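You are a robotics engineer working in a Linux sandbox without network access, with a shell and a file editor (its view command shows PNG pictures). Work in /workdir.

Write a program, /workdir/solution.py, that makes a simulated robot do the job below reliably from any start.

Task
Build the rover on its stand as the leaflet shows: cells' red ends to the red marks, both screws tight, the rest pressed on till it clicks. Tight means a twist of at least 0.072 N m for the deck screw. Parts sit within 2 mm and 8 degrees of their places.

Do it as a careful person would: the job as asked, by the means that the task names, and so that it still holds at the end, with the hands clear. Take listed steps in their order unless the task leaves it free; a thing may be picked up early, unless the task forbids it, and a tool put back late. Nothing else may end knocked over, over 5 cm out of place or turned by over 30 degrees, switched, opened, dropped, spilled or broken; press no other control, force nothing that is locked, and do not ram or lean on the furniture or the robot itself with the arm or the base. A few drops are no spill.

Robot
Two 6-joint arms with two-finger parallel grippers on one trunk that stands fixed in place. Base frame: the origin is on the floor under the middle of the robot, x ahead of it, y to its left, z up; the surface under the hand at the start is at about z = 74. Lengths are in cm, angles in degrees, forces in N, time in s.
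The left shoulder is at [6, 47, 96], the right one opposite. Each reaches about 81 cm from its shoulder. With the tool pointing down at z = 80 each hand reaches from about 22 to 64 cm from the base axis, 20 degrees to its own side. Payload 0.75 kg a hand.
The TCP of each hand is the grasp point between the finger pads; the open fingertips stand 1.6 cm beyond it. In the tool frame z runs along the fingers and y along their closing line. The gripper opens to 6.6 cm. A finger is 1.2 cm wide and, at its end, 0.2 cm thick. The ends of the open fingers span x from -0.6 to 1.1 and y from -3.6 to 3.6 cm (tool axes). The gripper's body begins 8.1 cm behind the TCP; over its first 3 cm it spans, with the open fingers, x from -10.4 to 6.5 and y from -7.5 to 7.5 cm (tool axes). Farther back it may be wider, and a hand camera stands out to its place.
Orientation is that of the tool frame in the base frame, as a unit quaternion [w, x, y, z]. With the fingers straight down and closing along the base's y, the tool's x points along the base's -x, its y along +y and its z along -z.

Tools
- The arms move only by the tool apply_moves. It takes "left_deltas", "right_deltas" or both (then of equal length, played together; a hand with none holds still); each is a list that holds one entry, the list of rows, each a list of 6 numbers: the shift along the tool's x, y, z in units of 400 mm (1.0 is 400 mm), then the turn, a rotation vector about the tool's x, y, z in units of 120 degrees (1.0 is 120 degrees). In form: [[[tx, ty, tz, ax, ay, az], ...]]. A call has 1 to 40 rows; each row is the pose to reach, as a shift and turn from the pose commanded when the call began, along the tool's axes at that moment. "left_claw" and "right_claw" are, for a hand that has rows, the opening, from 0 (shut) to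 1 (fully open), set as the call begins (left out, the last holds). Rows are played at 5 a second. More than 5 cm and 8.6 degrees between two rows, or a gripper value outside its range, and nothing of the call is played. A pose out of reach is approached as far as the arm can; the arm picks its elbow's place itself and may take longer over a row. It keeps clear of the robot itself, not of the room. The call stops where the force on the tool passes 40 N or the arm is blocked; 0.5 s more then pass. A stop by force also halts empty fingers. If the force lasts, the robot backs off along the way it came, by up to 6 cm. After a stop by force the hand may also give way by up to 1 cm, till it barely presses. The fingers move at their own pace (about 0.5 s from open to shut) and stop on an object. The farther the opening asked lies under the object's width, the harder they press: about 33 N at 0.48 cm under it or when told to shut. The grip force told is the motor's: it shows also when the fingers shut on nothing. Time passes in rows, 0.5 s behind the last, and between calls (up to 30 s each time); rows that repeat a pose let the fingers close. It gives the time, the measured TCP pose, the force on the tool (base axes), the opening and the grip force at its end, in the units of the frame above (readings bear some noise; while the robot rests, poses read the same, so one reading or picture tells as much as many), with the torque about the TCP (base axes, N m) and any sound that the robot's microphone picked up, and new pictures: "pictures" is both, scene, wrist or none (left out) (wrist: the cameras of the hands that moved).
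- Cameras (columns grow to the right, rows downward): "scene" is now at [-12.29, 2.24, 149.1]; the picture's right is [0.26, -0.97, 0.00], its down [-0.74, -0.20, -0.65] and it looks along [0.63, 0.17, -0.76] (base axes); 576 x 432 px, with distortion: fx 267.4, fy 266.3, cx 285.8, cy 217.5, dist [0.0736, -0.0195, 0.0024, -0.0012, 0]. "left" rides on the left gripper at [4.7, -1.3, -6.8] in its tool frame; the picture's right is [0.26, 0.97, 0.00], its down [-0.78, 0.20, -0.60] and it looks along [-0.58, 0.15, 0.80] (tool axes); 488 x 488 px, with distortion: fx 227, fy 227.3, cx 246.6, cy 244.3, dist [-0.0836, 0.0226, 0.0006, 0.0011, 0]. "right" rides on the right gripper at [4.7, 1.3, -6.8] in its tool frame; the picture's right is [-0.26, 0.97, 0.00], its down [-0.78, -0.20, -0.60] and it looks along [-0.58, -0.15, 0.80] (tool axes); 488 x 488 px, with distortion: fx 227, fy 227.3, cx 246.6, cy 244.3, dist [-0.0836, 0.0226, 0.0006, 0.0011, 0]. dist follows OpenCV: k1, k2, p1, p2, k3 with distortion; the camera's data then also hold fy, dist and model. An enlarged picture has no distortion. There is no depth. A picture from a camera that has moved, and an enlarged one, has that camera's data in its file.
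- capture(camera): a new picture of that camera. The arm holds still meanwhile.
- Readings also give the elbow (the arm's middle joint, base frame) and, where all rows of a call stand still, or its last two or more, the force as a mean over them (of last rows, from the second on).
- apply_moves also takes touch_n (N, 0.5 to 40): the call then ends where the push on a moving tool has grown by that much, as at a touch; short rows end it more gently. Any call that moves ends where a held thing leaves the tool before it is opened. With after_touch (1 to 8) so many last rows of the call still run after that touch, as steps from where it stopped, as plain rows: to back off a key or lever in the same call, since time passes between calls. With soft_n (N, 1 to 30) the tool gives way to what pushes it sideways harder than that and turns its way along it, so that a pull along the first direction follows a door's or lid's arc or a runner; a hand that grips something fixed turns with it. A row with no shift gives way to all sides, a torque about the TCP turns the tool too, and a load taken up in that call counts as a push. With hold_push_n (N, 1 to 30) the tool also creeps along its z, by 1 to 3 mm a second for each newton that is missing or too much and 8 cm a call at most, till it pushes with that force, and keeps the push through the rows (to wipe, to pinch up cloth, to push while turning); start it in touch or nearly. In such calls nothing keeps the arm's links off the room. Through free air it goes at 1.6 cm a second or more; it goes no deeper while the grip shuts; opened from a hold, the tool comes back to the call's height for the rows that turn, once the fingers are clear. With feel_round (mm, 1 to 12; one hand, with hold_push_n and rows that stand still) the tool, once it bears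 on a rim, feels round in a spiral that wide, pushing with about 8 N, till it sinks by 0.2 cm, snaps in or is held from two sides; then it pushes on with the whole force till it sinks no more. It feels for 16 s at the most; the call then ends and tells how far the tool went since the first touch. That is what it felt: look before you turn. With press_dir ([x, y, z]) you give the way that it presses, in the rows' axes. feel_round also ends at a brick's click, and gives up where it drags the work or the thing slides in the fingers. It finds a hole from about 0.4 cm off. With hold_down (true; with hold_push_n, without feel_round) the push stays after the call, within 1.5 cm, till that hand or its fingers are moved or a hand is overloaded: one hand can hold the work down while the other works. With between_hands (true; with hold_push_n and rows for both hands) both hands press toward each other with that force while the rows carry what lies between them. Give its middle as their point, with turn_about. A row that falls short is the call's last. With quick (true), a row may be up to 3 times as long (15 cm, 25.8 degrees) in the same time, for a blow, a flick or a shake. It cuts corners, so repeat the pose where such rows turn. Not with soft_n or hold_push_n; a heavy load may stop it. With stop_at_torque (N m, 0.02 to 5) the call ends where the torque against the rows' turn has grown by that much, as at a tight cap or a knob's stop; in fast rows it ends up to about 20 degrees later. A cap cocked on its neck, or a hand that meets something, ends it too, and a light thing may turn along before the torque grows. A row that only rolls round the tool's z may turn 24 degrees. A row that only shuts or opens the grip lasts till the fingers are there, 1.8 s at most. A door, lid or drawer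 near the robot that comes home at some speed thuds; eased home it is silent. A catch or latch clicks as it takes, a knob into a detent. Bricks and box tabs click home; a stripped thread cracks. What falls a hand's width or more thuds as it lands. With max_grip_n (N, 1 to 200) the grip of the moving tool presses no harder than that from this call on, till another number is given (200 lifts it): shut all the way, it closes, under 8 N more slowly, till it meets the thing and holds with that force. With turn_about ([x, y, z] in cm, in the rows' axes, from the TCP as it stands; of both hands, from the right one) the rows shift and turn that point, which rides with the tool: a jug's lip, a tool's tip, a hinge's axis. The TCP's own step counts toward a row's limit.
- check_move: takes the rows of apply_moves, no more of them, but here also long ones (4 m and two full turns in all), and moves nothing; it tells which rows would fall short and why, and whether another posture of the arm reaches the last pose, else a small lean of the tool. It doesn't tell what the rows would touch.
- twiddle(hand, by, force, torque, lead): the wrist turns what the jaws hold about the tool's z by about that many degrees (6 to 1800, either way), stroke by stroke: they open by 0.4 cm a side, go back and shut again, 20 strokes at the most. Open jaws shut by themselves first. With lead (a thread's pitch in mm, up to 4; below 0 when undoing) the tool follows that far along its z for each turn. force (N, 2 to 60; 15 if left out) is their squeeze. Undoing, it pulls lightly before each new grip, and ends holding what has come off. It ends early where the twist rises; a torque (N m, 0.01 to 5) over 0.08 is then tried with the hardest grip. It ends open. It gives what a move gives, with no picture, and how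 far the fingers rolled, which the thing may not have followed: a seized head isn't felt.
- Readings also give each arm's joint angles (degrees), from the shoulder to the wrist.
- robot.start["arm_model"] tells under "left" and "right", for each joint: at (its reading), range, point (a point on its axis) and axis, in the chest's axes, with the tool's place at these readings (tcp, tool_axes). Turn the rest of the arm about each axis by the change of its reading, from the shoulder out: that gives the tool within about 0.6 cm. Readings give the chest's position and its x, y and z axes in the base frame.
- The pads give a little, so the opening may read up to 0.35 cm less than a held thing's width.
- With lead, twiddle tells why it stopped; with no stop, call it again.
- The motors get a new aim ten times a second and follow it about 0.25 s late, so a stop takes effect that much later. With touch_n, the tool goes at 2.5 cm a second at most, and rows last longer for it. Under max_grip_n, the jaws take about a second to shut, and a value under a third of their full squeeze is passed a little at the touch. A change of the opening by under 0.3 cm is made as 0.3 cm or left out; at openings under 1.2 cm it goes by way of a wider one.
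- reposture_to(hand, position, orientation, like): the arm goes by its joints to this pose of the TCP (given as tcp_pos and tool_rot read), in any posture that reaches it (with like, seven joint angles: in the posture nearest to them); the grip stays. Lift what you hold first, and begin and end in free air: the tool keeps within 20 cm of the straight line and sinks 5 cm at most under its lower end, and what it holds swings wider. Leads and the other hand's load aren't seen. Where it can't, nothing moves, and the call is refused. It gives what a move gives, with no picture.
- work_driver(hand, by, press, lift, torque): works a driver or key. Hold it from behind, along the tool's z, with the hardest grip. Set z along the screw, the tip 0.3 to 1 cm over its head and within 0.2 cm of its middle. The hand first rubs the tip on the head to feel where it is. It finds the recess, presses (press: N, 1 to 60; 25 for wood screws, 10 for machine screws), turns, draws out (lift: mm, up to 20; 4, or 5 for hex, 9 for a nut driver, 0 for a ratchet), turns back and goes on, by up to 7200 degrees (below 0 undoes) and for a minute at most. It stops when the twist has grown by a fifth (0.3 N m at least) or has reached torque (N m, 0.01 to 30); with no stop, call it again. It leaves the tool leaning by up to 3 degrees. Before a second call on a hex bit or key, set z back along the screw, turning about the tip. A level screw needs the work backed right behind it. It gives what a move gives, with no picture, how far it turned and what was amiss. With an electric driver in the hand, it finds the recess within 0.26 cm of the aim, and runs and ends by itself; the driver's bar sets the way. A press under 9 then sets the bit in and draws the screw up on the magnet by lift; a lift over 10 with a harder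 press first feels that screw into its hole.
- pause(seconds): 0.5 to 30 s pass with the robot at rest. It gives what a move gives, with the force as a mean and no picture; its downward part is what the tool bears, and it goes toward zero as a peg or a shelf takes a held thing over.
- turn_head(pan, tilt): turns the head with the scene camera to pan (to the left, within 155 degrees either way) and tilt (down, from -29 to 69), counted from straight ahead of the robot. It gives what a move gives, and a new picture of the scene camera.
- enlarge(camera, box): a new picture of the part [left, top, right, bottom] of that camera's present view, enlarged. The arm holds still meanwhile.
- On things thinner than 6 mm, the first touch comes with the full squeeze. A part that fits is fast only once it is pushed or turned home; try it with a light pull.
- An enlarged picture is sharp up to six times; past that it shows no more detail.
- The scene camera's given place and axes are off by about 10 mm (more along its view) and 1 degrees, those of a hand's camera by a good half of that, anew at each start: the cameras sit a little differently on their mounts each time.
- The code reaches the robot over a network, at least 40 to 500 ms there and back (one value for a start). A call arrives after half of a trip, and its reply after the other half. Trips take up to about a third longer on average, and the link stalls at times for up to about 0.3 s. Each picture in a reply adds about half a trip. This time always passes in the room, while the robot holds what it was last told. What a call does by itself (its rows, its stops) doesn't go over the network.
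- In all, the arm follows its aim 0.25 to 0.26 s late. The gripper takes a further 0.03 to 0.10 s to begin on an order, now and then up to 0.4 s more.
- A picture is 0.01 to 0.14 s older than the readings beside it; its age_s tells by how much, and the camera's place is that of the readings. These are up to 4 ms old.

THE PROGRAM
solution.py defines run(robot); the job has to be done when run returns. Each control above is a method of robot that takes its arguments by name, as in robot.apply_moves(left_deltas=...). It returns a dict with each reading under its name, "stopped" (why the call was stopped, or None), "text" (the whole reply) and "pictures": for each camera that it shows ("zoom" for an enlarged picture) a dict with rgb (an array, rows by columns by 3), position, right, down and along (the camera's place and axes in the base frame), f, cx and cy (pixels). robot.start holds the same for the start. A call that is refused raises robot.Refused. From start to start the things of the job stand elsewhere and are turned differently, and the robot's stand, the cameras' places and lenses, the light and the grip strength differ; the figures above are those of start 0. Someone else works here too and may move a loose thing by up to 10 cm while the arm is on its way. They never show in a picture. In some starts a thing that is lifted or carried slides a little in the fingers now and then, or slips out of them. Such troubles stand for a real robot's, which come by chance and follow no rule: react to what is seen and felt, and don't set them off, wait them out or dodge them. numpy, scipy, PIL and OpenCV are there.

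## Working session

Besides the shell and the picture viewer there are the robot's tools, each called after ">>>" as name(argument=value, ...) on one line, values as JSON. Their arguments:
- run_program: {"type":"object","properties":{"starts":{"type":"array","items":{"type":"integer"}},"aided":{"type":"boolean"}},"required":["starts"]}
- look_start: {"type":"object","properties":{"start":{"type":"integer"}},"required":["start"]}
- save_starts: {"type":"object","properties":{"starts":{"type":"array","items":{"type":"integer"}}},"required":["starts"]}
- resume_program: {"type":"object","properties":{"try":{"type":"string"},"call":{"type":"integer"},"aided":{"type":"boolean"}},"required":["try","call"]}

Start 0 reads:
time_s: 0.0
left_tcp_pos: [33.32, 25.27, 108.81]
left_tool_rot: [-0.004, 0.001, 1.0, 0.003]
left_wrist_force: [0.3, 1.0, 0.0]
left_torque: [-0.01, 0.01, -0.05]
left_gripper_width: 6.6
left_gripper_force: 0.1
left_joint angles: [38.4, -1.3, 0.0, 86.2, 0.0, 95.8, 38.3]
left_elbow: [10.09, 43.68, 126.1]
right_tcp_pos: [28.48, -5.39, 102.36]
right_tool_rot: [-0.003, 0.0, 1.0, -0.005]
right_wrist_force: [-1.1, 0.0, 0.4]
right_torque: [-0.04, -0.02, 0.02]
right_gripper_width: 6.6
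right_gripper_force: 0.1
right_joint angles: [61.6, 23.9, 0.0, 63.6, 0.0, 93.2, 61.5]
right_elbow: [14.39, -31.51, 120.99]
chest position: [-0.0, 0.01, 95.99]
chest axes: [[1.0, -0.0004, 0.0], [0.0004, 1.0, 0.0], [0.0, 0.0, 1.0]]
head pan, tilt: [14.9, 49.7]
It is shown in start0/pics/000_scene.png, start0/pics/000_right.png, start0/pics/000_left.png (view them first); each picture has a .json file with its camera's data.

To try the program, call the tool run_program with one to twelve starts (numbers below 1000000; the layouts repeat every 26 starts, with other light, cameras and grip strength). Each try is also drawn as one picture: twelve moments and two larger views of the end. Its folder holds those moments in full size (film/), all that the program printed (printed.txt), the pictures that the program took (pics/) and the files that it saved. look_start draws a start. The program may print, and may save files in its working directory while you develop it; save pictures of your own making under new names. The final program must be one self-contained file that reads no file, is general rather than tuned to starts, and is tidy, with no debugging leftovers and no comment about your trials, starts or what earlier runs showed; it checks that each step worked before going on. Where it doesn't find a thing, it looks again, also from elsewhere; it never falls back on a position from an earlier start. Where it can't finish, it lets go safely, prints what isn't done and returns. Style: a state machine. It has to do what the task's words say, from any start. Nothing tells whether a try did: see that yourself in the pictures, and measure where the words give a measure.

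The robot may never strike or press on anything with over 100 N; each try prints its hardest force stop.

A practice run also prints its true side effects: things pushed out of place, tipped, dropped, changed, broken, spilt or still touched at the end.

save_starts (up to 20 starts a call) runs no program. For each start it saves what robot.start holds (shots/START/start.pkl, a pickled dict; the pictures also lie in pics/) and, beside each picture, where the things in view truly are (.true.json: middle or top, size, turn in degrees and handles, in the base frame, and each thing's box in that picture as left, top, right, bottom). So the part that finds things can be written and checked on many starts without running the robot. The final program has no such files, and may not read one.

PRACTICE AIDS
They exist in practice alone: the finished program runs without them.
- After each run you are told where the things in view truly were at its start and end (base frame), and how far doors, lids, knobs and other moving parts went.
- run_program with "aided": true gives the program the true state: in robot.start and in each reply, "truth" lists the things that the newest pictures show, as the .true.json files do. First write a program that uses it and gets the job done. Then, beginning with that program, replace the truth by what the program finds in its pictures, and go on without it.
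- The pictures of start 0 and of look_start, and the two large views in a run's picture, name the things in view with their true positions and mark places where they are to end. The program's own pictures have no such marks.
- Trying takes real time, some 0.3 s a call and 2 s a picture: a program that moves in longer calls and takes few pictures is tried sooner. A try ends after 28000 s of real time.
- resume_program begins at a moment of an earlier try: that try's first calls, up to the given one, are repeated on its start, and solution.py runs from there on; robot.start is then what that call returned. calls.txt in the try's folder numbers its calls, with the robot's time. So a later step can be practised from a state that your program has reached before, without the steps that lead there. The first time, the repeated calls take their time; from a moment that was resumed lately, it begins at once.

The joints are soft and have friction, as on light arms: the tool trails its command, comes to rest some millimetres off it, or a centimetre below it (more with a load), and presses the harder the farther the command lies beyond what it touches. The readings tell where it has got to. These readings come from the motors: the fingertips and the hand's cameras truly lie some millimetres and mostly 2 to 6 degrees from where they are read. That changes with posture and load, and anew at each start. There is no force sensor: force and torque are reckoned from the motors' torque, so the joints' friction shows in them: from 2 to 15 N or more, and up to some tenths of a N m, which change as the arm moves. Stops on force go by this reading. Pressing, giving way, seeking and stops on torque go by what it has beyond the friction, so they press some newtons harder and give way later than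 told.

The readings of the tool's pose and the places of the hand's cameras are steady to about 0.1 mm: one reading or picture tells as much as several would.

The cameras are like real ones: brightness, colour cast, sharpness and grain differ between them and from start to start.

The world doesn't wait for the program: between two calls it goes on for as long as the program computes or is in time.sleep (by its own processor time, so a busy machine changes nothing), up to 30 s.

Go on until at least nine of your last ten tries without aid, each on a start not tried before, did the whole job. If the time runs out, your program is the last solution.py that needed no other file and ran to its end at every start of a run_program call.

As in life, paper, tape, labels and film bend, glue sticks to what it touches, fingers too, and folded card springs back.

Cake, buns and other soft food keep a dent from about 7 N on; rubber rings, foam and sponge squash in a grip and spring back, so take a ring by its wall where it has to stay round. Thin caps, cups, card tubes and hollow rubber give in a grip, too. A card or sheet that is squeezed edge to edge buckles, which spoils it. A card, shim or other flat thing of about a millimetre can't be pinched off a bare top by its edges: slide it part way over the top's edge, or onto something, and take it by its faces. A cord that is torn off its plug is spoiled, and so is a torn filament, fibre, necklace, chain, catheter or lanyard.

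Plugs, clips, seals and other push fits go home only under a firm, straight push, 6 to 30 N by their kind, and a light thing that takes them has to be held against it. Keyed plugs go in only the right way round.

```bash
cd /workdir; ls -laR . | head -50; cat start0/pics/*.json; nproc; free -g; python3 -c "import numpy, scipy, cv2, PIL; print(numpy.__version__, scipy.__version__, cv2.__version__, PIL.__version__)"; python3 --version
```

```text
.:
total 16
drwxr-xr-x  4 agent agent 4096 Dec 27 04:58 .
drwxr-xr-x 22 root  root  4096 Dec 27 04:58 ..
drwxr-xr-x  2 agent agent 4096 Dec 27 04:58 pics
drwxr-xr-x  3 agent agent 4096 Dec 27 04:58 start0

./pics:
total 8
drwxr-xr-x 2 agent agent 4096 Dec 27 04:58 .
drwxr-xr-x 4 agent agent 4096 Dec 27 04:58 ..

./start0:
total 12
drwxr-xr-x 3 agent agent 4096 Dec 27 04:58 .
drwxr-xr-x 4 agent agent 4096 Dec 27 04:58 ..
drwxr-xr-x 2 agent agent 4096 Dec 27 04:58 pics

./start0/pics:
total 1120
drwxr-xr-x 2 agent agent   4096 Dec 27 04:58 .
drwxr-xr-x 3 agent agent   4096 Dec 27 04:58 ..
-rw-r--r-- 1 agent agent    272 Jan  1  1970 000_left.json
-rw-r--r-- 1 agent agent 352097 Jan  1  1970 000_left.png
-rw-r--r-- 1 agent agent    276 Jan  1  1970 000_right.json
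-rw-r--r-- 1 agent agent 356917 Jan  1  1970 000_right.png
-rw-r--r-- 1 agent agent    273 Jan  1  1970 000_scene.json
-rw-r--r-- 1 agent agent 411332 Jan  1  1970 000_scene.png
{"position": [28.59, 24.0, 115.67], "right": [-0.2538, 0.9672, 0.0098], "down": [0.7819, 0.1991, 0.5907], "along": [0.5694, 0.1575, -0.8068], "f": 227.0, "cx": 246.6, "cy": 244.3, "fy": 227.3, "dist": [-0.0836, 0.0226, 0.0006, 0.0011, 0], "model": "radial", "age_s": 0.08}{"position": [23.82, -4.07, 109.17], "right": [0.2553, 0.9668, -0.0119], "down": [0.7797, -0.1986, 0.5938], "along": [0.5717, -0.1609, -0.8046], "f": 227.0, "cx": 246.6, "cy": 244.3, "fy": 227.3, "dist": [-0.0836, 0.0226, 0.0006, 0.0011, 0], "model": "radial", "age_s": 0.096}{"position": [-12.29, 2.24, 149.1], "right": [0.2568, -0.9665, 0.0], "down": [-0.7369, -0.1958, -0.647], "along": [0.6253, 0.1662, -0.7625], "f": 267.4, "cx": 285.8, "cy": 217.5, "fy": 266.3, "dist": [0.0736, -0.0195, 0.0024, -0.0012, 0], "model": "radial", "age_s": 0.095}2
               total        used        free      shared  buff/cache   available
Mem:               3           0           3           0           0           3
Swap:              0           0           0
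2.3.5 1.16.1 4.12.0 12.3.0
Python 3.13.15
```

View /workdir/start0/pics/000_scene.png

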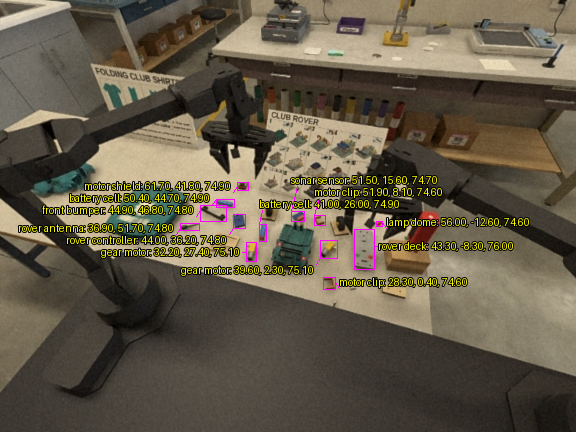

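View /workdir/start0/pics/000_right.png

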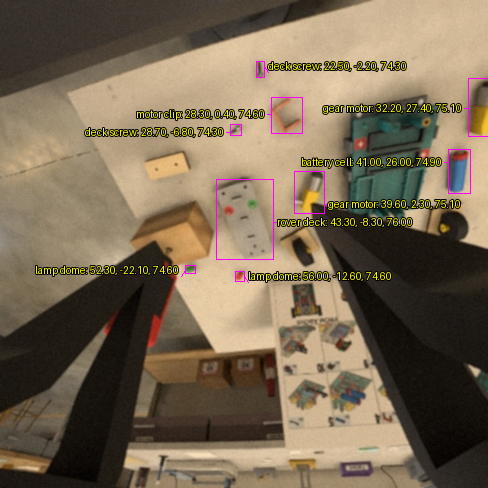

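View /workdir/start0/pics/000_left.png

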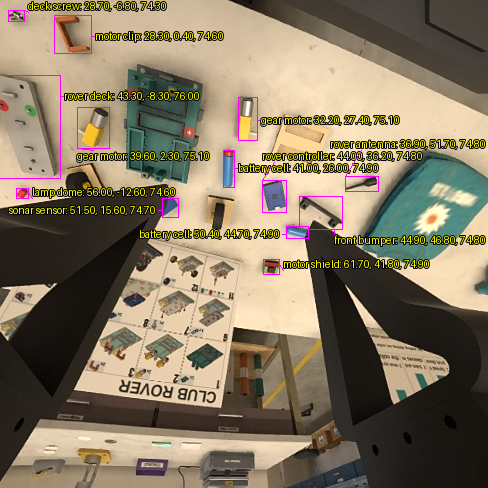

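>>> save_starts(starts=[0,1,2,3,4,5,6,7,8,9,10,11,12])

```text
shots/0: start.pkl, pics/000_scene.true.json, pics/000_right.true.json, pics/000_left.true.json
shots/1: start.pkl, pics/000_scene.true.json, pics/000_right.true.json, pics/000_left.true.json
shots/2: start.pkl, pics/000_scene.true.json, pics/000_right.true.json, pics/000_left.true.json
shots/3: start.pkl, pics/000_scene.true.json, pics/000_right.true.json, pics/000_left.true.json
shots/4: start.pkl, pics/000_scene.true.json, pics/000_right.true.json, pics/000_left.true.json
shots/5: start.pkl, pics/000_scene.true.json, pics/000_right.true.json, pics/000_left.true.json
shots/6: start.pkl, pics/000_scene.true.json, pics/000_right.true.json, pics/000_left.true.json
shots/7: start.pkl, pics/000_scene.true.json, pics/000_right.true.json, pics/000_left.true.json
shots/8: start.pkl, pics/000_scene.true.json, pics/000_right.true.json, pics/000_left.true.json
shots/9: start.pkl, pics/000_scene.true.json, pics/000_right.true.json, pics/000_left.true.json
shots/10: start.pkl, pics/000_scene.true.json, pics/000_right.true.json, pics/000_left.true.json
shots/11: start.pkl, pics/000_scene.true.json, pics/000_right.true.json, pics/000_left.true.json
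shots/12: start.pkl, pics/000_scene.true.json, pics/000_right.true.json, pics/000_left.true.json
```

>>> look_start(start=1)

```text
time_s: 0.0
left_tcp_pos: [38.08, 17.38, 100.21]
left_tool_rot: [-0.004, 0.001, 1.0, 0.005]
left_wrist_force: [-0.3, -0.8, 0.3]
left_torque: [-0.07, 0.01, -0.05]
left_gripper_width: 6.6
left_gripper_force: 0.0
left_joint angles: [42.7, 16.1, 0.0, 79.6, -0.1, 85.0, 42.6]
left_elbow: [16.3, 37.49, 123.21]
right_tcp_pos: [33.06, -12.7, 100.15]
right_tool_rot: [-0.003, -0.001, 1.0, -0.005]
right_wrist_force: [-0.5, 0.1, 0.2]
right_torque: [-0.01, 0.01, 0.01]
right_gripper_width: 6.6
right_gripper_force: 0.1
right_joint angles: [51.8, 16.3, 0.0, 79.5, 0.0, 85.0, 51.6]
right_elbow: [14.69, -35.88, 123.09]
chest position: [-0.01, 0.01, 96.01]
chest axes: [[1.0, -0.0004, 0.0], [0.0004, 1.0, 0.0], [0.0, 0.0, 1.0]]
head pan, tilt: [-0.8, 59.6]
pictures: runs/002_start1/pics/000_scene.png, runs/002_start1/pics/000_right.png, runs/002_start1/pics/000_left.png
```

```bash
cd /workdir; ls shots/0 shots/0/pics; cat shots/0/pics/000_scene.true.json; echo; python3 -c "
import pickle
s=pickle.load(open('shots/0/start.pkl','rb'))
for k,v in s.items():
    if k=='pictures':
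        for c,p in v.items(): print(c,{a:(b.shape if hasattr(b,'shape') else b) for a,b in p.items()})
    else: print(k,':',v)
"
```

```text
shots/0:
pics
start.pkl

shots/0/pics:
000_left.json
000_left.png
000_left.true.json
000_right.json
000_right.png
000_right.true.json
000_scene.json
000_scene.png
000_scene.true.json
{"time_s": 0.0, "things": [{"name": "gear motor", "centre": [32.2, 27.4, 75.1], "size": [6.2, 2.2, 3.2], "yaw": -171.0, "tilt": 90, "foot_top_z": [74.0, 76.2], "box": [246, 242, 256, 261]}, {"name": "gear motor", "centre": [39.6, 2.3, 75.1], "size": [6.2, 2.2, 3.2], "yaw": 159.0, "tilt": 90, "foot_top_z": [74.0, 76.2], "box": [320, 240, 337, 258]}, {"name": "battery cell", "centre": [41.0, 26.0, 74.9], "size": [6.5, 1.8, 1.8], "yaw": -168.0, "tilt": 0, "foot_top_z": [74.0, 75.8], "box": [259, 224, 266, 241]}, {"name": "battery cell", "centre": [50.4, 44.7, 74.9], "size": [6.5, 1.8, 1.8], "yaw": 89.0, "tilt": 0, "foot_top_z": [74.0, 75.8], "box": [216, 199, 234, 207]}, {"name": "rover deck", "centre": [43.3, -8.3, 76.0], "size": [5.8, 14.6, 1.6], "yaw": -85.0, "tilt": 0, "foot_top_z": [75.2, 76.8], "box": [354, 229, 374, 269]}, {"name": "motor clip", "centre": [28.3, 0.4, 74.6], "size": [3.4, 1.2, 2.7], "yaw": 22.0, "tilt": 90, "foot_top_z": [74.0, 75.2], "box": [323, 277, 335, 289]}, {"name": "motor clip", "centre": [51.9, 8.1, 74.6], "size": [3.4, 1.2, 2.7], "yaw": -146.0, "tilt": 90, "foot_top_z": [74.0, 75.2], "box": [314, 215, 325, 225]}, {"name": "front bumper", "centre": [44.9, 46.8, 74.8], "size": [10.8, 2.3, 1.6], "yaw": -106.0, "tilt": 0, "foot_top_z": [74.0, 75.6], "box": [200, 205, 226, 221]}, {"name": "deck screw", "centre": [22.5, -2.2, 74.3], "size": [0.9, 0.9, 1.7], "yaw": -131.0, "tilt": 79, "foot_top_z": [73.6, 75.1]}, {"name": "deck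 screw", "centre": [28.7, -6.8, 74.3], "size": [0.9, 0.9, 1.7], "yaw": -122.0, "tilt": 79, "foot_top_z": [73.6, 75.1]}, {"name": "rover controller", "centre": [44.0, 36.2, 74.8], "size": [3.8, 5.6, 1.6], "yaw": -58.0, "tilt": 0, "foot_top_z": [74.0, 75.6], "box": [233, 214, 245, 228]}, {"name": "motor shield", "centre": [61.7, 41.8, 74.9], "size": [3.4, 3.6, 1.8], "yaw": -172.0, "tilt": 0, "foot_top_z": [74.0, 75.8], "box": [237, 182, 248, 190]}, {"name": "sonar sensor", "centre": [51.5, 15.6, 74.7], "size": [4.5, 1.4, 3.1], "yaw": 140.0, "tilt": 90, "foot_top_z": [74.0, 75.4], "box": [291, 211, 304, 221]}, {"name": "lamp dome", "centre": [52.3, -22.1, 74.6], "size": [1.3, 1.3, 2.0], "yaw": 103.0, "tilt": 90, "foot_top_z": [74.0, 75.3]}, {"name": "lamp dome", "centre": [56.0, -12.6, 74.6], "size": [1.3, 1.3, 2.0], "yaw": 141.0, "tilt": 90, "foot_top_z": [74.0, 75.3], "box": [376, 221, 382, 226]}, {"name": "rover antenna", "centre": [36.9, 51.7, 74.8], "size": [1.6, 1.6, 6.0], "yaw": -56.0, "tilt": 90, "foot_top_z": [74.0, 75.6], "box": [180, 223, 199, 230]}]}
stopped : None
text : time_s: 0.0
left_tcp_pos: [33.32, 25.27, 108.81]
left_tool_rot: [-0.004, 0.001, 1.0, 0.003]
left_wrist_force: [0.3, 1.0, 0.0]
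left_torque: [-0.01, 0.01, -0.05]
left_gripper_width: 6.6
left_gripper_force: 0.1
left_joint angles: [38.4, -1.3, 0.0, 86.2, 0.0, 95.8, 38.3]
left_elbow: [10.09, 43.68, 126.1]
right_tcp_pos: [28.48, -5.39, 102.36]
right_tool_rot: [-0.003, 0.0, 1.0, -0.005]
right_wrist_force: [-1.1, 0.0, 0.4]
right_torque: [-0.04, -0.02, 0.02]
right_gripper_width: 6.6
right_gripper_force: 0.1
right_joint angles: [61.6, 23.9, 0.0, 63.6, 0.0, 93.2, 61.5]
right_elbow: [14.39, -31.51, 120.99]
chest position: [-0.0, 0.01, 95.99]
chest axes: [[1.0, -0.0004, 0.0], [0.0004, 1.0, 0.0], [0.0, 0.0, 1.0]]
head pan, tilt: [14.9, 49.7]
time_s : 0.0
left_tcp_pos : [33.32, 25.27, 108.81]
left_tool_rot : [-0.004, 0.001, 1.0, 0.003]
left_wrist_force : [0.3, 1.0, 0.0]
left_torque : [-0.01, 0.01, -0.05]
left_gripper_width : 6.6
left_gripper_force : 0.1
left_joint angles : [38.4, -1.3, 0.0, 86.2, 0.0, 95.8, 38.3]
left_elbow : [10.09, 43.68, 126.1]
right_tcp_pos : [28.48, -5.39, 102.36]
right_tool_rot : [-0.003, 0.0, 1.0, -0.005]
right_wrist_force : [-1.1, 0.0, 0.4]
right_torque : [-0.04, -0.02, 0.02]
right_gripper_width : 6.6
right_gripper_force : 0.1
right_joint angles : [61.6, 23.9, 0.0, 63.6, 0.0, 93.2, 61.5]
right_elbow : [14.39, -31.51, 120.99]
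chest position : [-0.0, 0.01, 95.99]
chest axes : [[1.0, -0.0004, 0.0], [0.0004, 1.0, 0.0], [0.0, 0.0, 1.0]]
head pan, tilt : [14.9, 49.7]
scene {'position': (3,), 'right': (3,), 'down': (3,), 'along': (3,), 'f': 267.4, 'cx': 285.8, 'cy': 217.5, 'fy': 266.3, 'dist': (5,), 'model': 'radial', 'age_s': 0.095, 'rgb': (432, 576, 3)}
right {'position': (3,), 'right': (3,), 'down': (3,), 'along': (3,), 'f': 227.0, 'cx': 246.6, 'cy': 244.3, 'fy': 227.3, 'dist': (5,), 'model': 'radial', 'age_s': 0.096, 'rgb': (488, 488, 3)}
left {'position': (3,), 'right': (3,), 'down': (3,), 'along': (3,), 'f': 227.0, 'cx': 246.6, 'cy': 244.3, 'fy': 227.3, 'dist': (5,), 'model': 'radial', 'age_s': 0.08, 'rgb': (488, 488, 3)}
arm_model : {'left': {'at': [38.44, -1.33, 0.0, 86.25, 0.04, 95.8, 38.29], 'range': [[-175.0, 175.0], [-104.0, 70.0], [0.0, 0.0], [2.0, 178.0], [-175.0, 175.0], [-105.0, 126.0], [-175.0, 175.0]], 'point': [[6.0, 47.0, -4.8], [6.0, 47.0, 0.0], [6.0, 47.0, 0.0], [10.12, 43.73, 30.13], [25.72, 31.35, 31.9], [33.52, 25.15, 32.79], [33.41, 25.23, 22.32]], 'axis': [[0.0, 0.0, -1.0], [0.6217, 0.7832, 0.0], [0.0, 0.0, 0.0], [0.6217, 0.7832, 0.0], [-0.7801, 0.6193, -0.0886], [0.6218, 0.7832, -0.0008], [0.0103, -0.0072, 0.9999]], 'slides': [False, False, False, False, False, False, False], 'tcp': [33.32, 25.3, 12.82], 'tool_axes': [[-1.0, 0.0019, 0.0095], [0.002, 1.0, 0.0072], [-0.0095, 0.0072, -0.9999]]}, 'right': {'at': [61.62, 23.9, 0.0, 63.6, 0.04, 93.24, 61.51], 'range': [[-175.0, 175.0], [-104.0, 70.0], [0.0, 0.0], [2.0, 178.0], [-175.0, 175.0], [-105.0, 126.0], [-175.0, 175.0]], 'point': [[6.0, -47.0, -4.81], [6.0, -47.0, 0.0], [6.0, -47.0, 0.0], [14.36, -31.52, 25.02], [23.86, -13.94, 25.89], [28.61, -5.15, 26.33], [28.54, -5.26, 15.85]], 'axis': [[0.0, 0.0, 1.0], [-0.8798, 0.4753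, 0.0], [0.0, 0.0, 0.0], [-0.8798, 0.4753, 0.0], [0.4748, 0.879, 0.0437], [-0.8798, 0.4753, 0.0007], [-0.0067, -0.0109, -0.9999]], 'slides': [False, False, False, False, False, False, False], 'tcp': [28.48, -5.37, 6.36], 'tool_axes': [[-1.0, -0.0012, 0.0059], [-0.0013, 0.9999, -0.0109], [-0.0059, -0.0109, -0.9999]]}}
```

View /workdir/runs/002_start1/pics/000_scene.png

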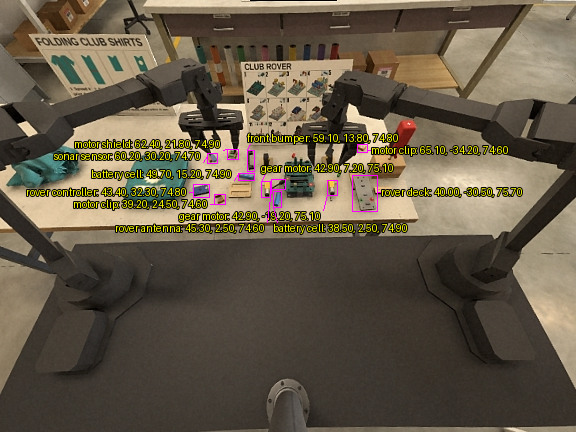

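```bash
cd /workdir; cat > solution.py <<'EOF'
import numpy as np, cv2
from scipy.spatial.transform import Rotation as Rot
def pose(r,h):
    q=r[h+'_tool_rot']; return np.array(r[h+'_tcp_pos']), Rot.from_quat([q[1],q[2],q[3],q[0]]).as_matrix()
def rows(p0,R0,p1,R1,n):
    t=R0.T@(np.array(p1)-p0); w=Rot.from_matrix(R0.T@R1).as_rotvec(degrees=True)
    return [[list(map(float,np.r_[t*k/n/40,w*k/n/120])) for k in range(1,n+1)]]
def run(robot):
    s=robot.start
    pl,Rl=pose(s,'left'); pr,Rr=pose(s,'right')
    r=robot.apply_moves(left_deltas=rows(pl,Rl,[22,62,108],Rl,14),right_deltas=rows(pr,Rr,[22,-52,108],Rr,14),pictures='scene')
    print(r['text']); print(r.keys())
    r=robot.turn_head(pan=10,tilt=45)
    print(r['text'])
    p=r['pictures']['scene']
    def px(P):
        d=np.array(P)-p['position']; return p['cx']+p['f']*d@p['right']/(d@p['along']), p['cy']+p['f']*d@p['down']/(d@p['along'])
    for P,w in [([62,12,90],75),([62,20,96],40),([62,4,96],40),([62,20,83],40),([62,4,83],40),([38,14,76],30),([42,14,75],130),([42,35,75],50),([42,-8,75],50)]:
        u,v=px(P)
        r=robot.enlarge(camera='scene',box=[int(u-w),int(v-w*.75),int(u+w),int(v+w*.75)])
        print(r['text']); z=r['pictures']['zoom']; print({a:(b.shape if a=='rgb' else b) for a,b in z.items()})
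EOF
```

```text
(no output)
```

>>> run_program(starts=[0], aided=true)

```text
start 0: the program ran to its end; ended at 9 s after 11 calls; force stops 0; side effects: none; picture: runs/003_start0/film.png
truly, at the start (base frame, cm): gear motor middle [32.2, 27.4, 75.1], turned -171.0 degrees; gear motor middle [39.6, 2.3, 75.1], turned 159.0 degrees; battery cell middle [41.0, 26.0, 74.9], turned -168.0 degrees; battery cell middle [50.4, 44.7, 74.9], turned 89.0 degrees; rover deck middle [43.3, -8.3, 76.0], turned -85.0 degrees; motor clip middle [28.3, 0.4, 74.6], turned 22.0 degrees; motor clip middle [51.9, 8.1, 74.6], turned -146.0 degrees; front bumper middle [44.9, 46.8, 74.8], turned -106.0 degrees; deck screw middle [22.5, -2.2, 74.3], turned -131.0 degrees; deck screw middle [28.7, -6.8, 74.3], turned -122.0 degrees; rover controller middle [44.0, 36.2, 74.8], turned -58.0 degrees; motor shield middle [61.7, 41.8, 74.9], turned -172.0 degrees; sonar sensor middle [51.5, 15.6, 74.7], turned 140.0 degrees; lamp dome middle [52.3, -22.1, 74.6], turned 103.0 degrees; lamp dome middle [56.0, -12.6, 74.6], turned 141.0 degrees; rover antenna middle [36.9, 51.7, 74.8], turned -56.0 degrees
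truly, at the end (base frame, cm): gear motor middle [32.2, 27.4, 75.1], turned -171.0 degrees; gear motor middle [39.6, 2.3, 75.1], turned 159.0 degrees; battery cell middle [41.0, 26.0, 74.9], turned -168.0 degrees; battery cell middle [50.4, 44.7, 74.9], turned 89.0 degrees; rover deck middle [43.3, -8.3, 76.0], turned -85.0 degrees; motor clip middle [28.3, 0.4, 74.6], turned 22.0 degrees; motor clip middle [51.9, 8.1, 74.6], turned -146.0 degrees; front bumper middle [44.9, 46.8, 74.8], turned -106.0 degrees; deck screw middle [28.7, -6.8, 74.3], turned -122.0 degrees; rover controller middle [44.0, 36.2, 74.8], turned -58.0 degrees; motor shield middle [61.7, 41.8, 74.9], turned -172.0 degrees; sonar sensor middle [51.5, 15.6, 74.7], turned 140.0 degrees; lamp dome middle [52.3, -22.1, 74.6], turned 103.0 degrees; lamp dome middle [56.0, -12.6, 74.6], turned 141.0 degrees; rover antenna middle [36.9, 51.7, 74.8], turned -56.0 degrees; rover wheel middle [50.0, 26.0, 77.0], turned -176.0 degrees
), 'f': 1032.6, 'cx': 260.3, 'cy': 331.0, 'age_s': 0.105, 'rgb': (435, 576, 3)}
7.22 times; it has an f, cx and cy of its own
{'position': array([-11.65,   1.6 , 149.83]), 'right': array([ 0.1745, -0.9847,  0.    ]), 'down': array([-0.6966, -0.1235, -0.7068]), 'along': array([ 0.6959,  0.1234, -0.7074]), 'f': 1930.3, 'cx': 401.3, 'cy': 546.2, 'age_s': 0.11, 'rgb': (435, 576, 3)}
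7.23 times; it has an f, cx and cy of its own
{'position': array([-11.65,   1.6 , 149.83]), 'right': array([ 0.1745, -0.9847,  0.    ]), 'down': array([-0.6966, -0.1235, -0.7068]), 'along': array([ 0.6959,  0.1234, -0.7074]), 'f': 1932.2, 'cx': 63.4, 'cy': 510.5, 'age_s': 0.105, 'rgb': (435, 576, 3)}
7.22 times; it has an f, cx and cy of its own
{'position': array([-11.65,   1.6 , 149.83]), 'right': array([ 0.1745, -0.9847,  0.    ]), 'down': array([-0.6966, -0.1235, -0.7068]), 'along': array([ 0.6959,  0.1234, -0.7074]), 'f': 1930.3, 'cx': 394.0, 'cy': 344.1, 'age_s': 0.107, 'rgb': (435, 576, 3)}
7.22 times; it has an f, cx and cy of its own
{'position': array([-11.65,   1.6 , 149.83]), 'right': array([ 0.1745, -0.9847,  0.    ]), 'down': array([-0.6966, -0.1235, -0.7068]), 'along': array([ 0.6959,  0.1234, -0.7074]), 'f': 1930.3, 'cx': 85.3, 'cy': 307.9, 'age_s': 0.089, 'rgb': (435, 576, 3)}
9.62 times; it has an f, cx and cy of its own
{'position': array([-11.65,   1.6 , 149.83]), 'right': array([ 0.1745, -0.9847,  0.    ]), 'down': array([-0.6966, -0.1235, -0.7068]), 'along': array([ 0.6959,  0.1234, -0.7074]), 'f': 2572.1, 'cx': 391.1, 'cy': -243.3, 'age_s': 0.101, 'rgb': (435, 576, 3)}
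2.26 times; it has an f, cx and cy of its own
{'position': array([-11.65,   1.6 , 149.83]), 'right': array([ 0.1745, -0.9847,  0.    ]), 'down': array([-0.6966, -0.1235, -0.7068]), 'along': array([ 0.6959,  0.1234, -0.7074]), 'f': 603.0, 'cx': 306.3, 'cy': 130.1, 'age_s': 0.099, 'rgb': (435, 576, 3)}
5.81 times; it has an f, cx and cy of its own
{'position': array([-11.65,   1.6 , 149.83]), 'right': array([ 0.1745, -0.9847,  0.    ]), 'down': array([-0.6966, -0.1235, -0.7068]), 'along': array([ 0.6959,  0.1234, -0.7074]), 'f': 1553.8, 'cx': 670.7, 'cy': 32.5, 'age_s': 0.081, 'rgb': (435, 576, 3)}
5.82 times; it has an f, cx and cy of its own
{'position': array([-11.65,   1.6 , 149.83]), 'right': array([ 0.1745, -0.9847,  0.    ]), 'down': array([-0.6966, -0.1235, -0.7068]), 'along': array([ 0.6959,  0.1234, -0.7074]), 'f': 1555.8, 'cx': -35.9, 'cy': -71.4, 'age_s': 0.096, 'rgb': (435, 576, 3)}
```

```bash
cd /workdir; ls runs/003_start0 runs/003_start0/pics runs/003_start0/film; head -50 runs/003_start0/printed.txt | cut -c1-600; cat runs/003_start0/calls.txt | cut -c1-200
```

```text
runs/003_start0:
calls.txt
film
film.png
pics
printed.txt
solution.py

runs/003_start0/film:
00_0s.png
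01_0s.png
02_4s.png
03_4s.png
04_4s.png
05_4s.png
06_5s.png
07_5s.png
08_5s.png
09_5s.png
10_9s.png
11_9s.png

runs/003_start0/pics:
000_left.json
000_left.png
000_right.json
000_right.png
000_scene.json
000_scene.png
001_scene.json
001_scene.png
002_scene.json
002_scene.png
003_zoom.json
003_zoom.png
004_zoom.json
004_zoom.png
005_zoom.json
005_zoom.png
006_zoom.json
006_zoom.png
007_zoom.json
007_zoom.png
008_zoom.json
008_zoom.png
009_zoom.json
009_zoom.png
010_zoom.json
010_zoom.png
011_zoom.json
011_zoom.png
time_s: 3.5
left_tcp_pos: [21.76, 61.69, 107.54]
left_tool_rot: [-0.005, 0.002, 1.0, -0.009]
left_wrist_force: [-5.6, -4.6, -4.6]
left_torque: [-0.15, 0.13, 0.06]
left_gripper_width: 6.6
left_gripper_force: 0.1
left_joint angles: [-43.3, -26.4, 0.0, 112.5, 0.3, 95.0, -43.6]
left_elbow: [0.2, 41.5, 125.47]
right_tcp_pos: [21.94, -51.92, 107.39]
right_tool_rot: [-0.007, -0.002, 1.0, 0.008]
right_wrist_force: [-1.4, 0.6, -5.2]
right_torque: [-0.04, -0.19, -0.01]
right_gripper_width: 6.6
right_gripper_force: 0.1
right_joint angles: [-17.9, -35.9, 0.0, 119.0, 0.6, 97.9, -18.1]
right_elbow: [-6.12, -43.08, 123.8]
left joints allow a turn about the tool's z of: [130.0, -210.0]
right joints allow a turn about the tool's z of: [190.0, -150.0]
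chest position: [-0.0, 0.01, 95.99]
chest axes: [[1.0, 0.0, 0.0], [0.0, 1.0, 0.0], [0.0, 0.0, 1.0]]
head pan, tilt: [14.9, 49.7]
dict_keys(['stopped', 'text', 'time_s', 'left_tcp_pos', 'left_tool_rot', 'left_wrist_force', 'left_torque', 'left_gripper_width', 'left_gripper_force', 'left_joint angles', 'left_elbow', 'right_tcp_pos', 'right_tool_rot', 'right_wrist_force', 'right_torque', 'right_gripper_width', 'right_gripper_force', 'right_joint angles', 'right_elbow', "left joints allow a turn about the tool's z of", "right joints allow a turn about the tool's z of", 'chest position', 'chest axes', 'head pan, tilt', 'truth', 'pictures'])
time_s: 4.9
left_tcp_pos: [21.79, 61.83, 107.56]
left_tool_rot: [-0.004, 0.001, 1.0, -0.008]
left_wrist_force: [-2.8, -3.0, -3.9]
left_torque: [-0.18, 0.15, -0.01]
left_gripper_width: 6.6
left_gripper_force: 0.1
left_joint angles: [-43.6, -26.2, 0.0, 112.4, 0.3, 94.8, -43.7]
left_elbow: [0.29, 41.5, 125.5]
right_tcp_pos: [21.91, -52.05, 107.45]
right_tool_rot: [-0.006, 0.0, 1.0, 0.008]
right_wrist_force: [0.3, 1.5, -3.3]
right_torque: [-0.07, -0.2, -0.02]
right_gripper_width: 6.6
right_gripper_force: 0.0
right_joint angles: [-18.4, -35.9, 0.0, 119.0, 0.7, 97.9, -18.4]
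right_elbow: [-6.09, -43.0, 123.8]
chest position: [-0.0, 0.01, 95.99]
chest axes: [[1.0, 0.0, 0.0], [0.0, 1.0, 0.0], [0.0, 0.0, 1.0]]
head pan, tilt: [10.1, 45.0]
3.86 times; it has an f, cx and cy of its own
{'position': array([-11.65,   1.6 , 149.83]), 'right': array([ 0.1745, -0.9847,  0.    ]), 'down': array([-0.6966, -0.1235, -0.7068]), 'along': array([ 0.6959,  0.1234, -0.7074]), 'f': 1032.6, 'cx': 260.3, 'cy': 331.0, 'age_s': 0.105, 'rgb': (435, 576, 3)}
7.22 times; it has an f, cx and cy of its own
{'position': array([-11.65,   1.6 , 149.83]), 'right': array([ 0.1745, -0.9847,  0.    ]), 'down': array([-0.6966, -0.1235, -0.7068]), 'along': array([ 0.6959,  0.1234, -0.7074]), 'f': 1930.3, 'cx': 401.3, 'cy': 546.2, 'age_s': 0.11, 'rgb': (435, 576, 3)}
7.23 times; it has an f, cx and cy of its own
{'position': array([-11.65,   1.6 , 149.83]), 'right': array([ 0.1745, -0.9847,  0.    ]), 'down': array([-0.6966, -0.1235, -0.7068]), 'along': array([ 0.6959,  0.1234, -0.7074]), 'f': 1932.2, 'cx': 63.4, 'cy': 510.5, 'age_s': 0.105, 'rgb': (435, 576, 3)}
7.22 times; it has an f, cx and cy of its own
1 3.5 s apply_moves
2 4.9 s turn_head
3 5.3 s enlarge
4 5.7 s enlarge
5 6.0 s enlarge
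6 6.5 s enlarge
7 6.8 s enlarge
8 7.2 s enlarge
9 7.7 s enlarge
10 8.1 s enlarge
11 8.4 s enlarge
```

View /workdir/runs/003_start0/film.png

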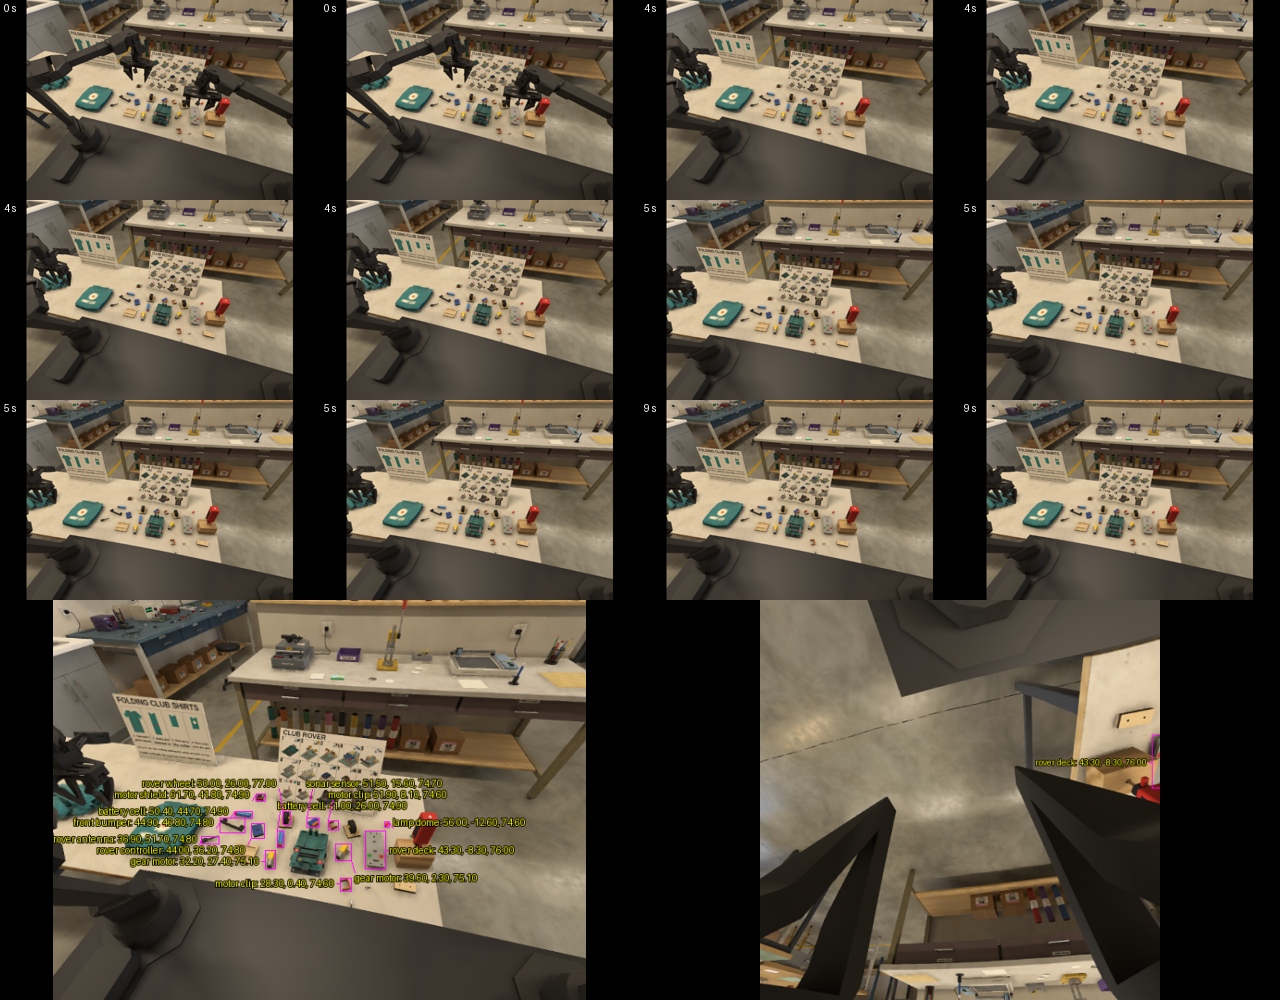

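```bash
cd /workdir; cat > mont.py <<'EOF'
import sys, cv2, numpy as np
# usage: mont.py out cols scale files...
out=sys.argv[1]; cols=int(sys.argv[2]); sc=float(sys.argv[3]); fs=sys.argv[4:]
ims=[cv2.imread(f) for f in fs]
ims=[cv2.resize(i,None,fx=sc,fy=sc,interpolation=cv2.INTER_AREA if sc<1 else cv2.INTER_CUBIC) for i in ims]
h=max(i.shape[0] for i in ims); w=max(i.shape[1] for i in ims)
rows=(len(ims)+cols-1)//cols
M=np.zeros((rows*h,cols*w,3),np.uint8)
for k,i in enumerate(ims):
    y,x=(k//cols)*h,(k%cols)*w
    M[y:y+i.shape[0],x:x+i.shape[1]]=i
    cv2.putText(M,fs[k].split('/')[-1][:-4],(x+3,y+13),0,0.45,(0,0,0),3); cv2.putText(M,fs[k].split('/')[-1][:-4],(x+3,y+13),0,0.45,(0,255,255),1)
cv2.imwrite(out,M)
EOF
mkdir -p v; P=runs/003_start0/pics; python3 mont.py v/a.png 1 2 $P/003_zoom.png;  python3 mont.py v/b.png 2 1 $P/008_zoom.png $P/009_zoom.png $P/010_zoom.png $P/011_zoom.png
```

```text
(no output)
```

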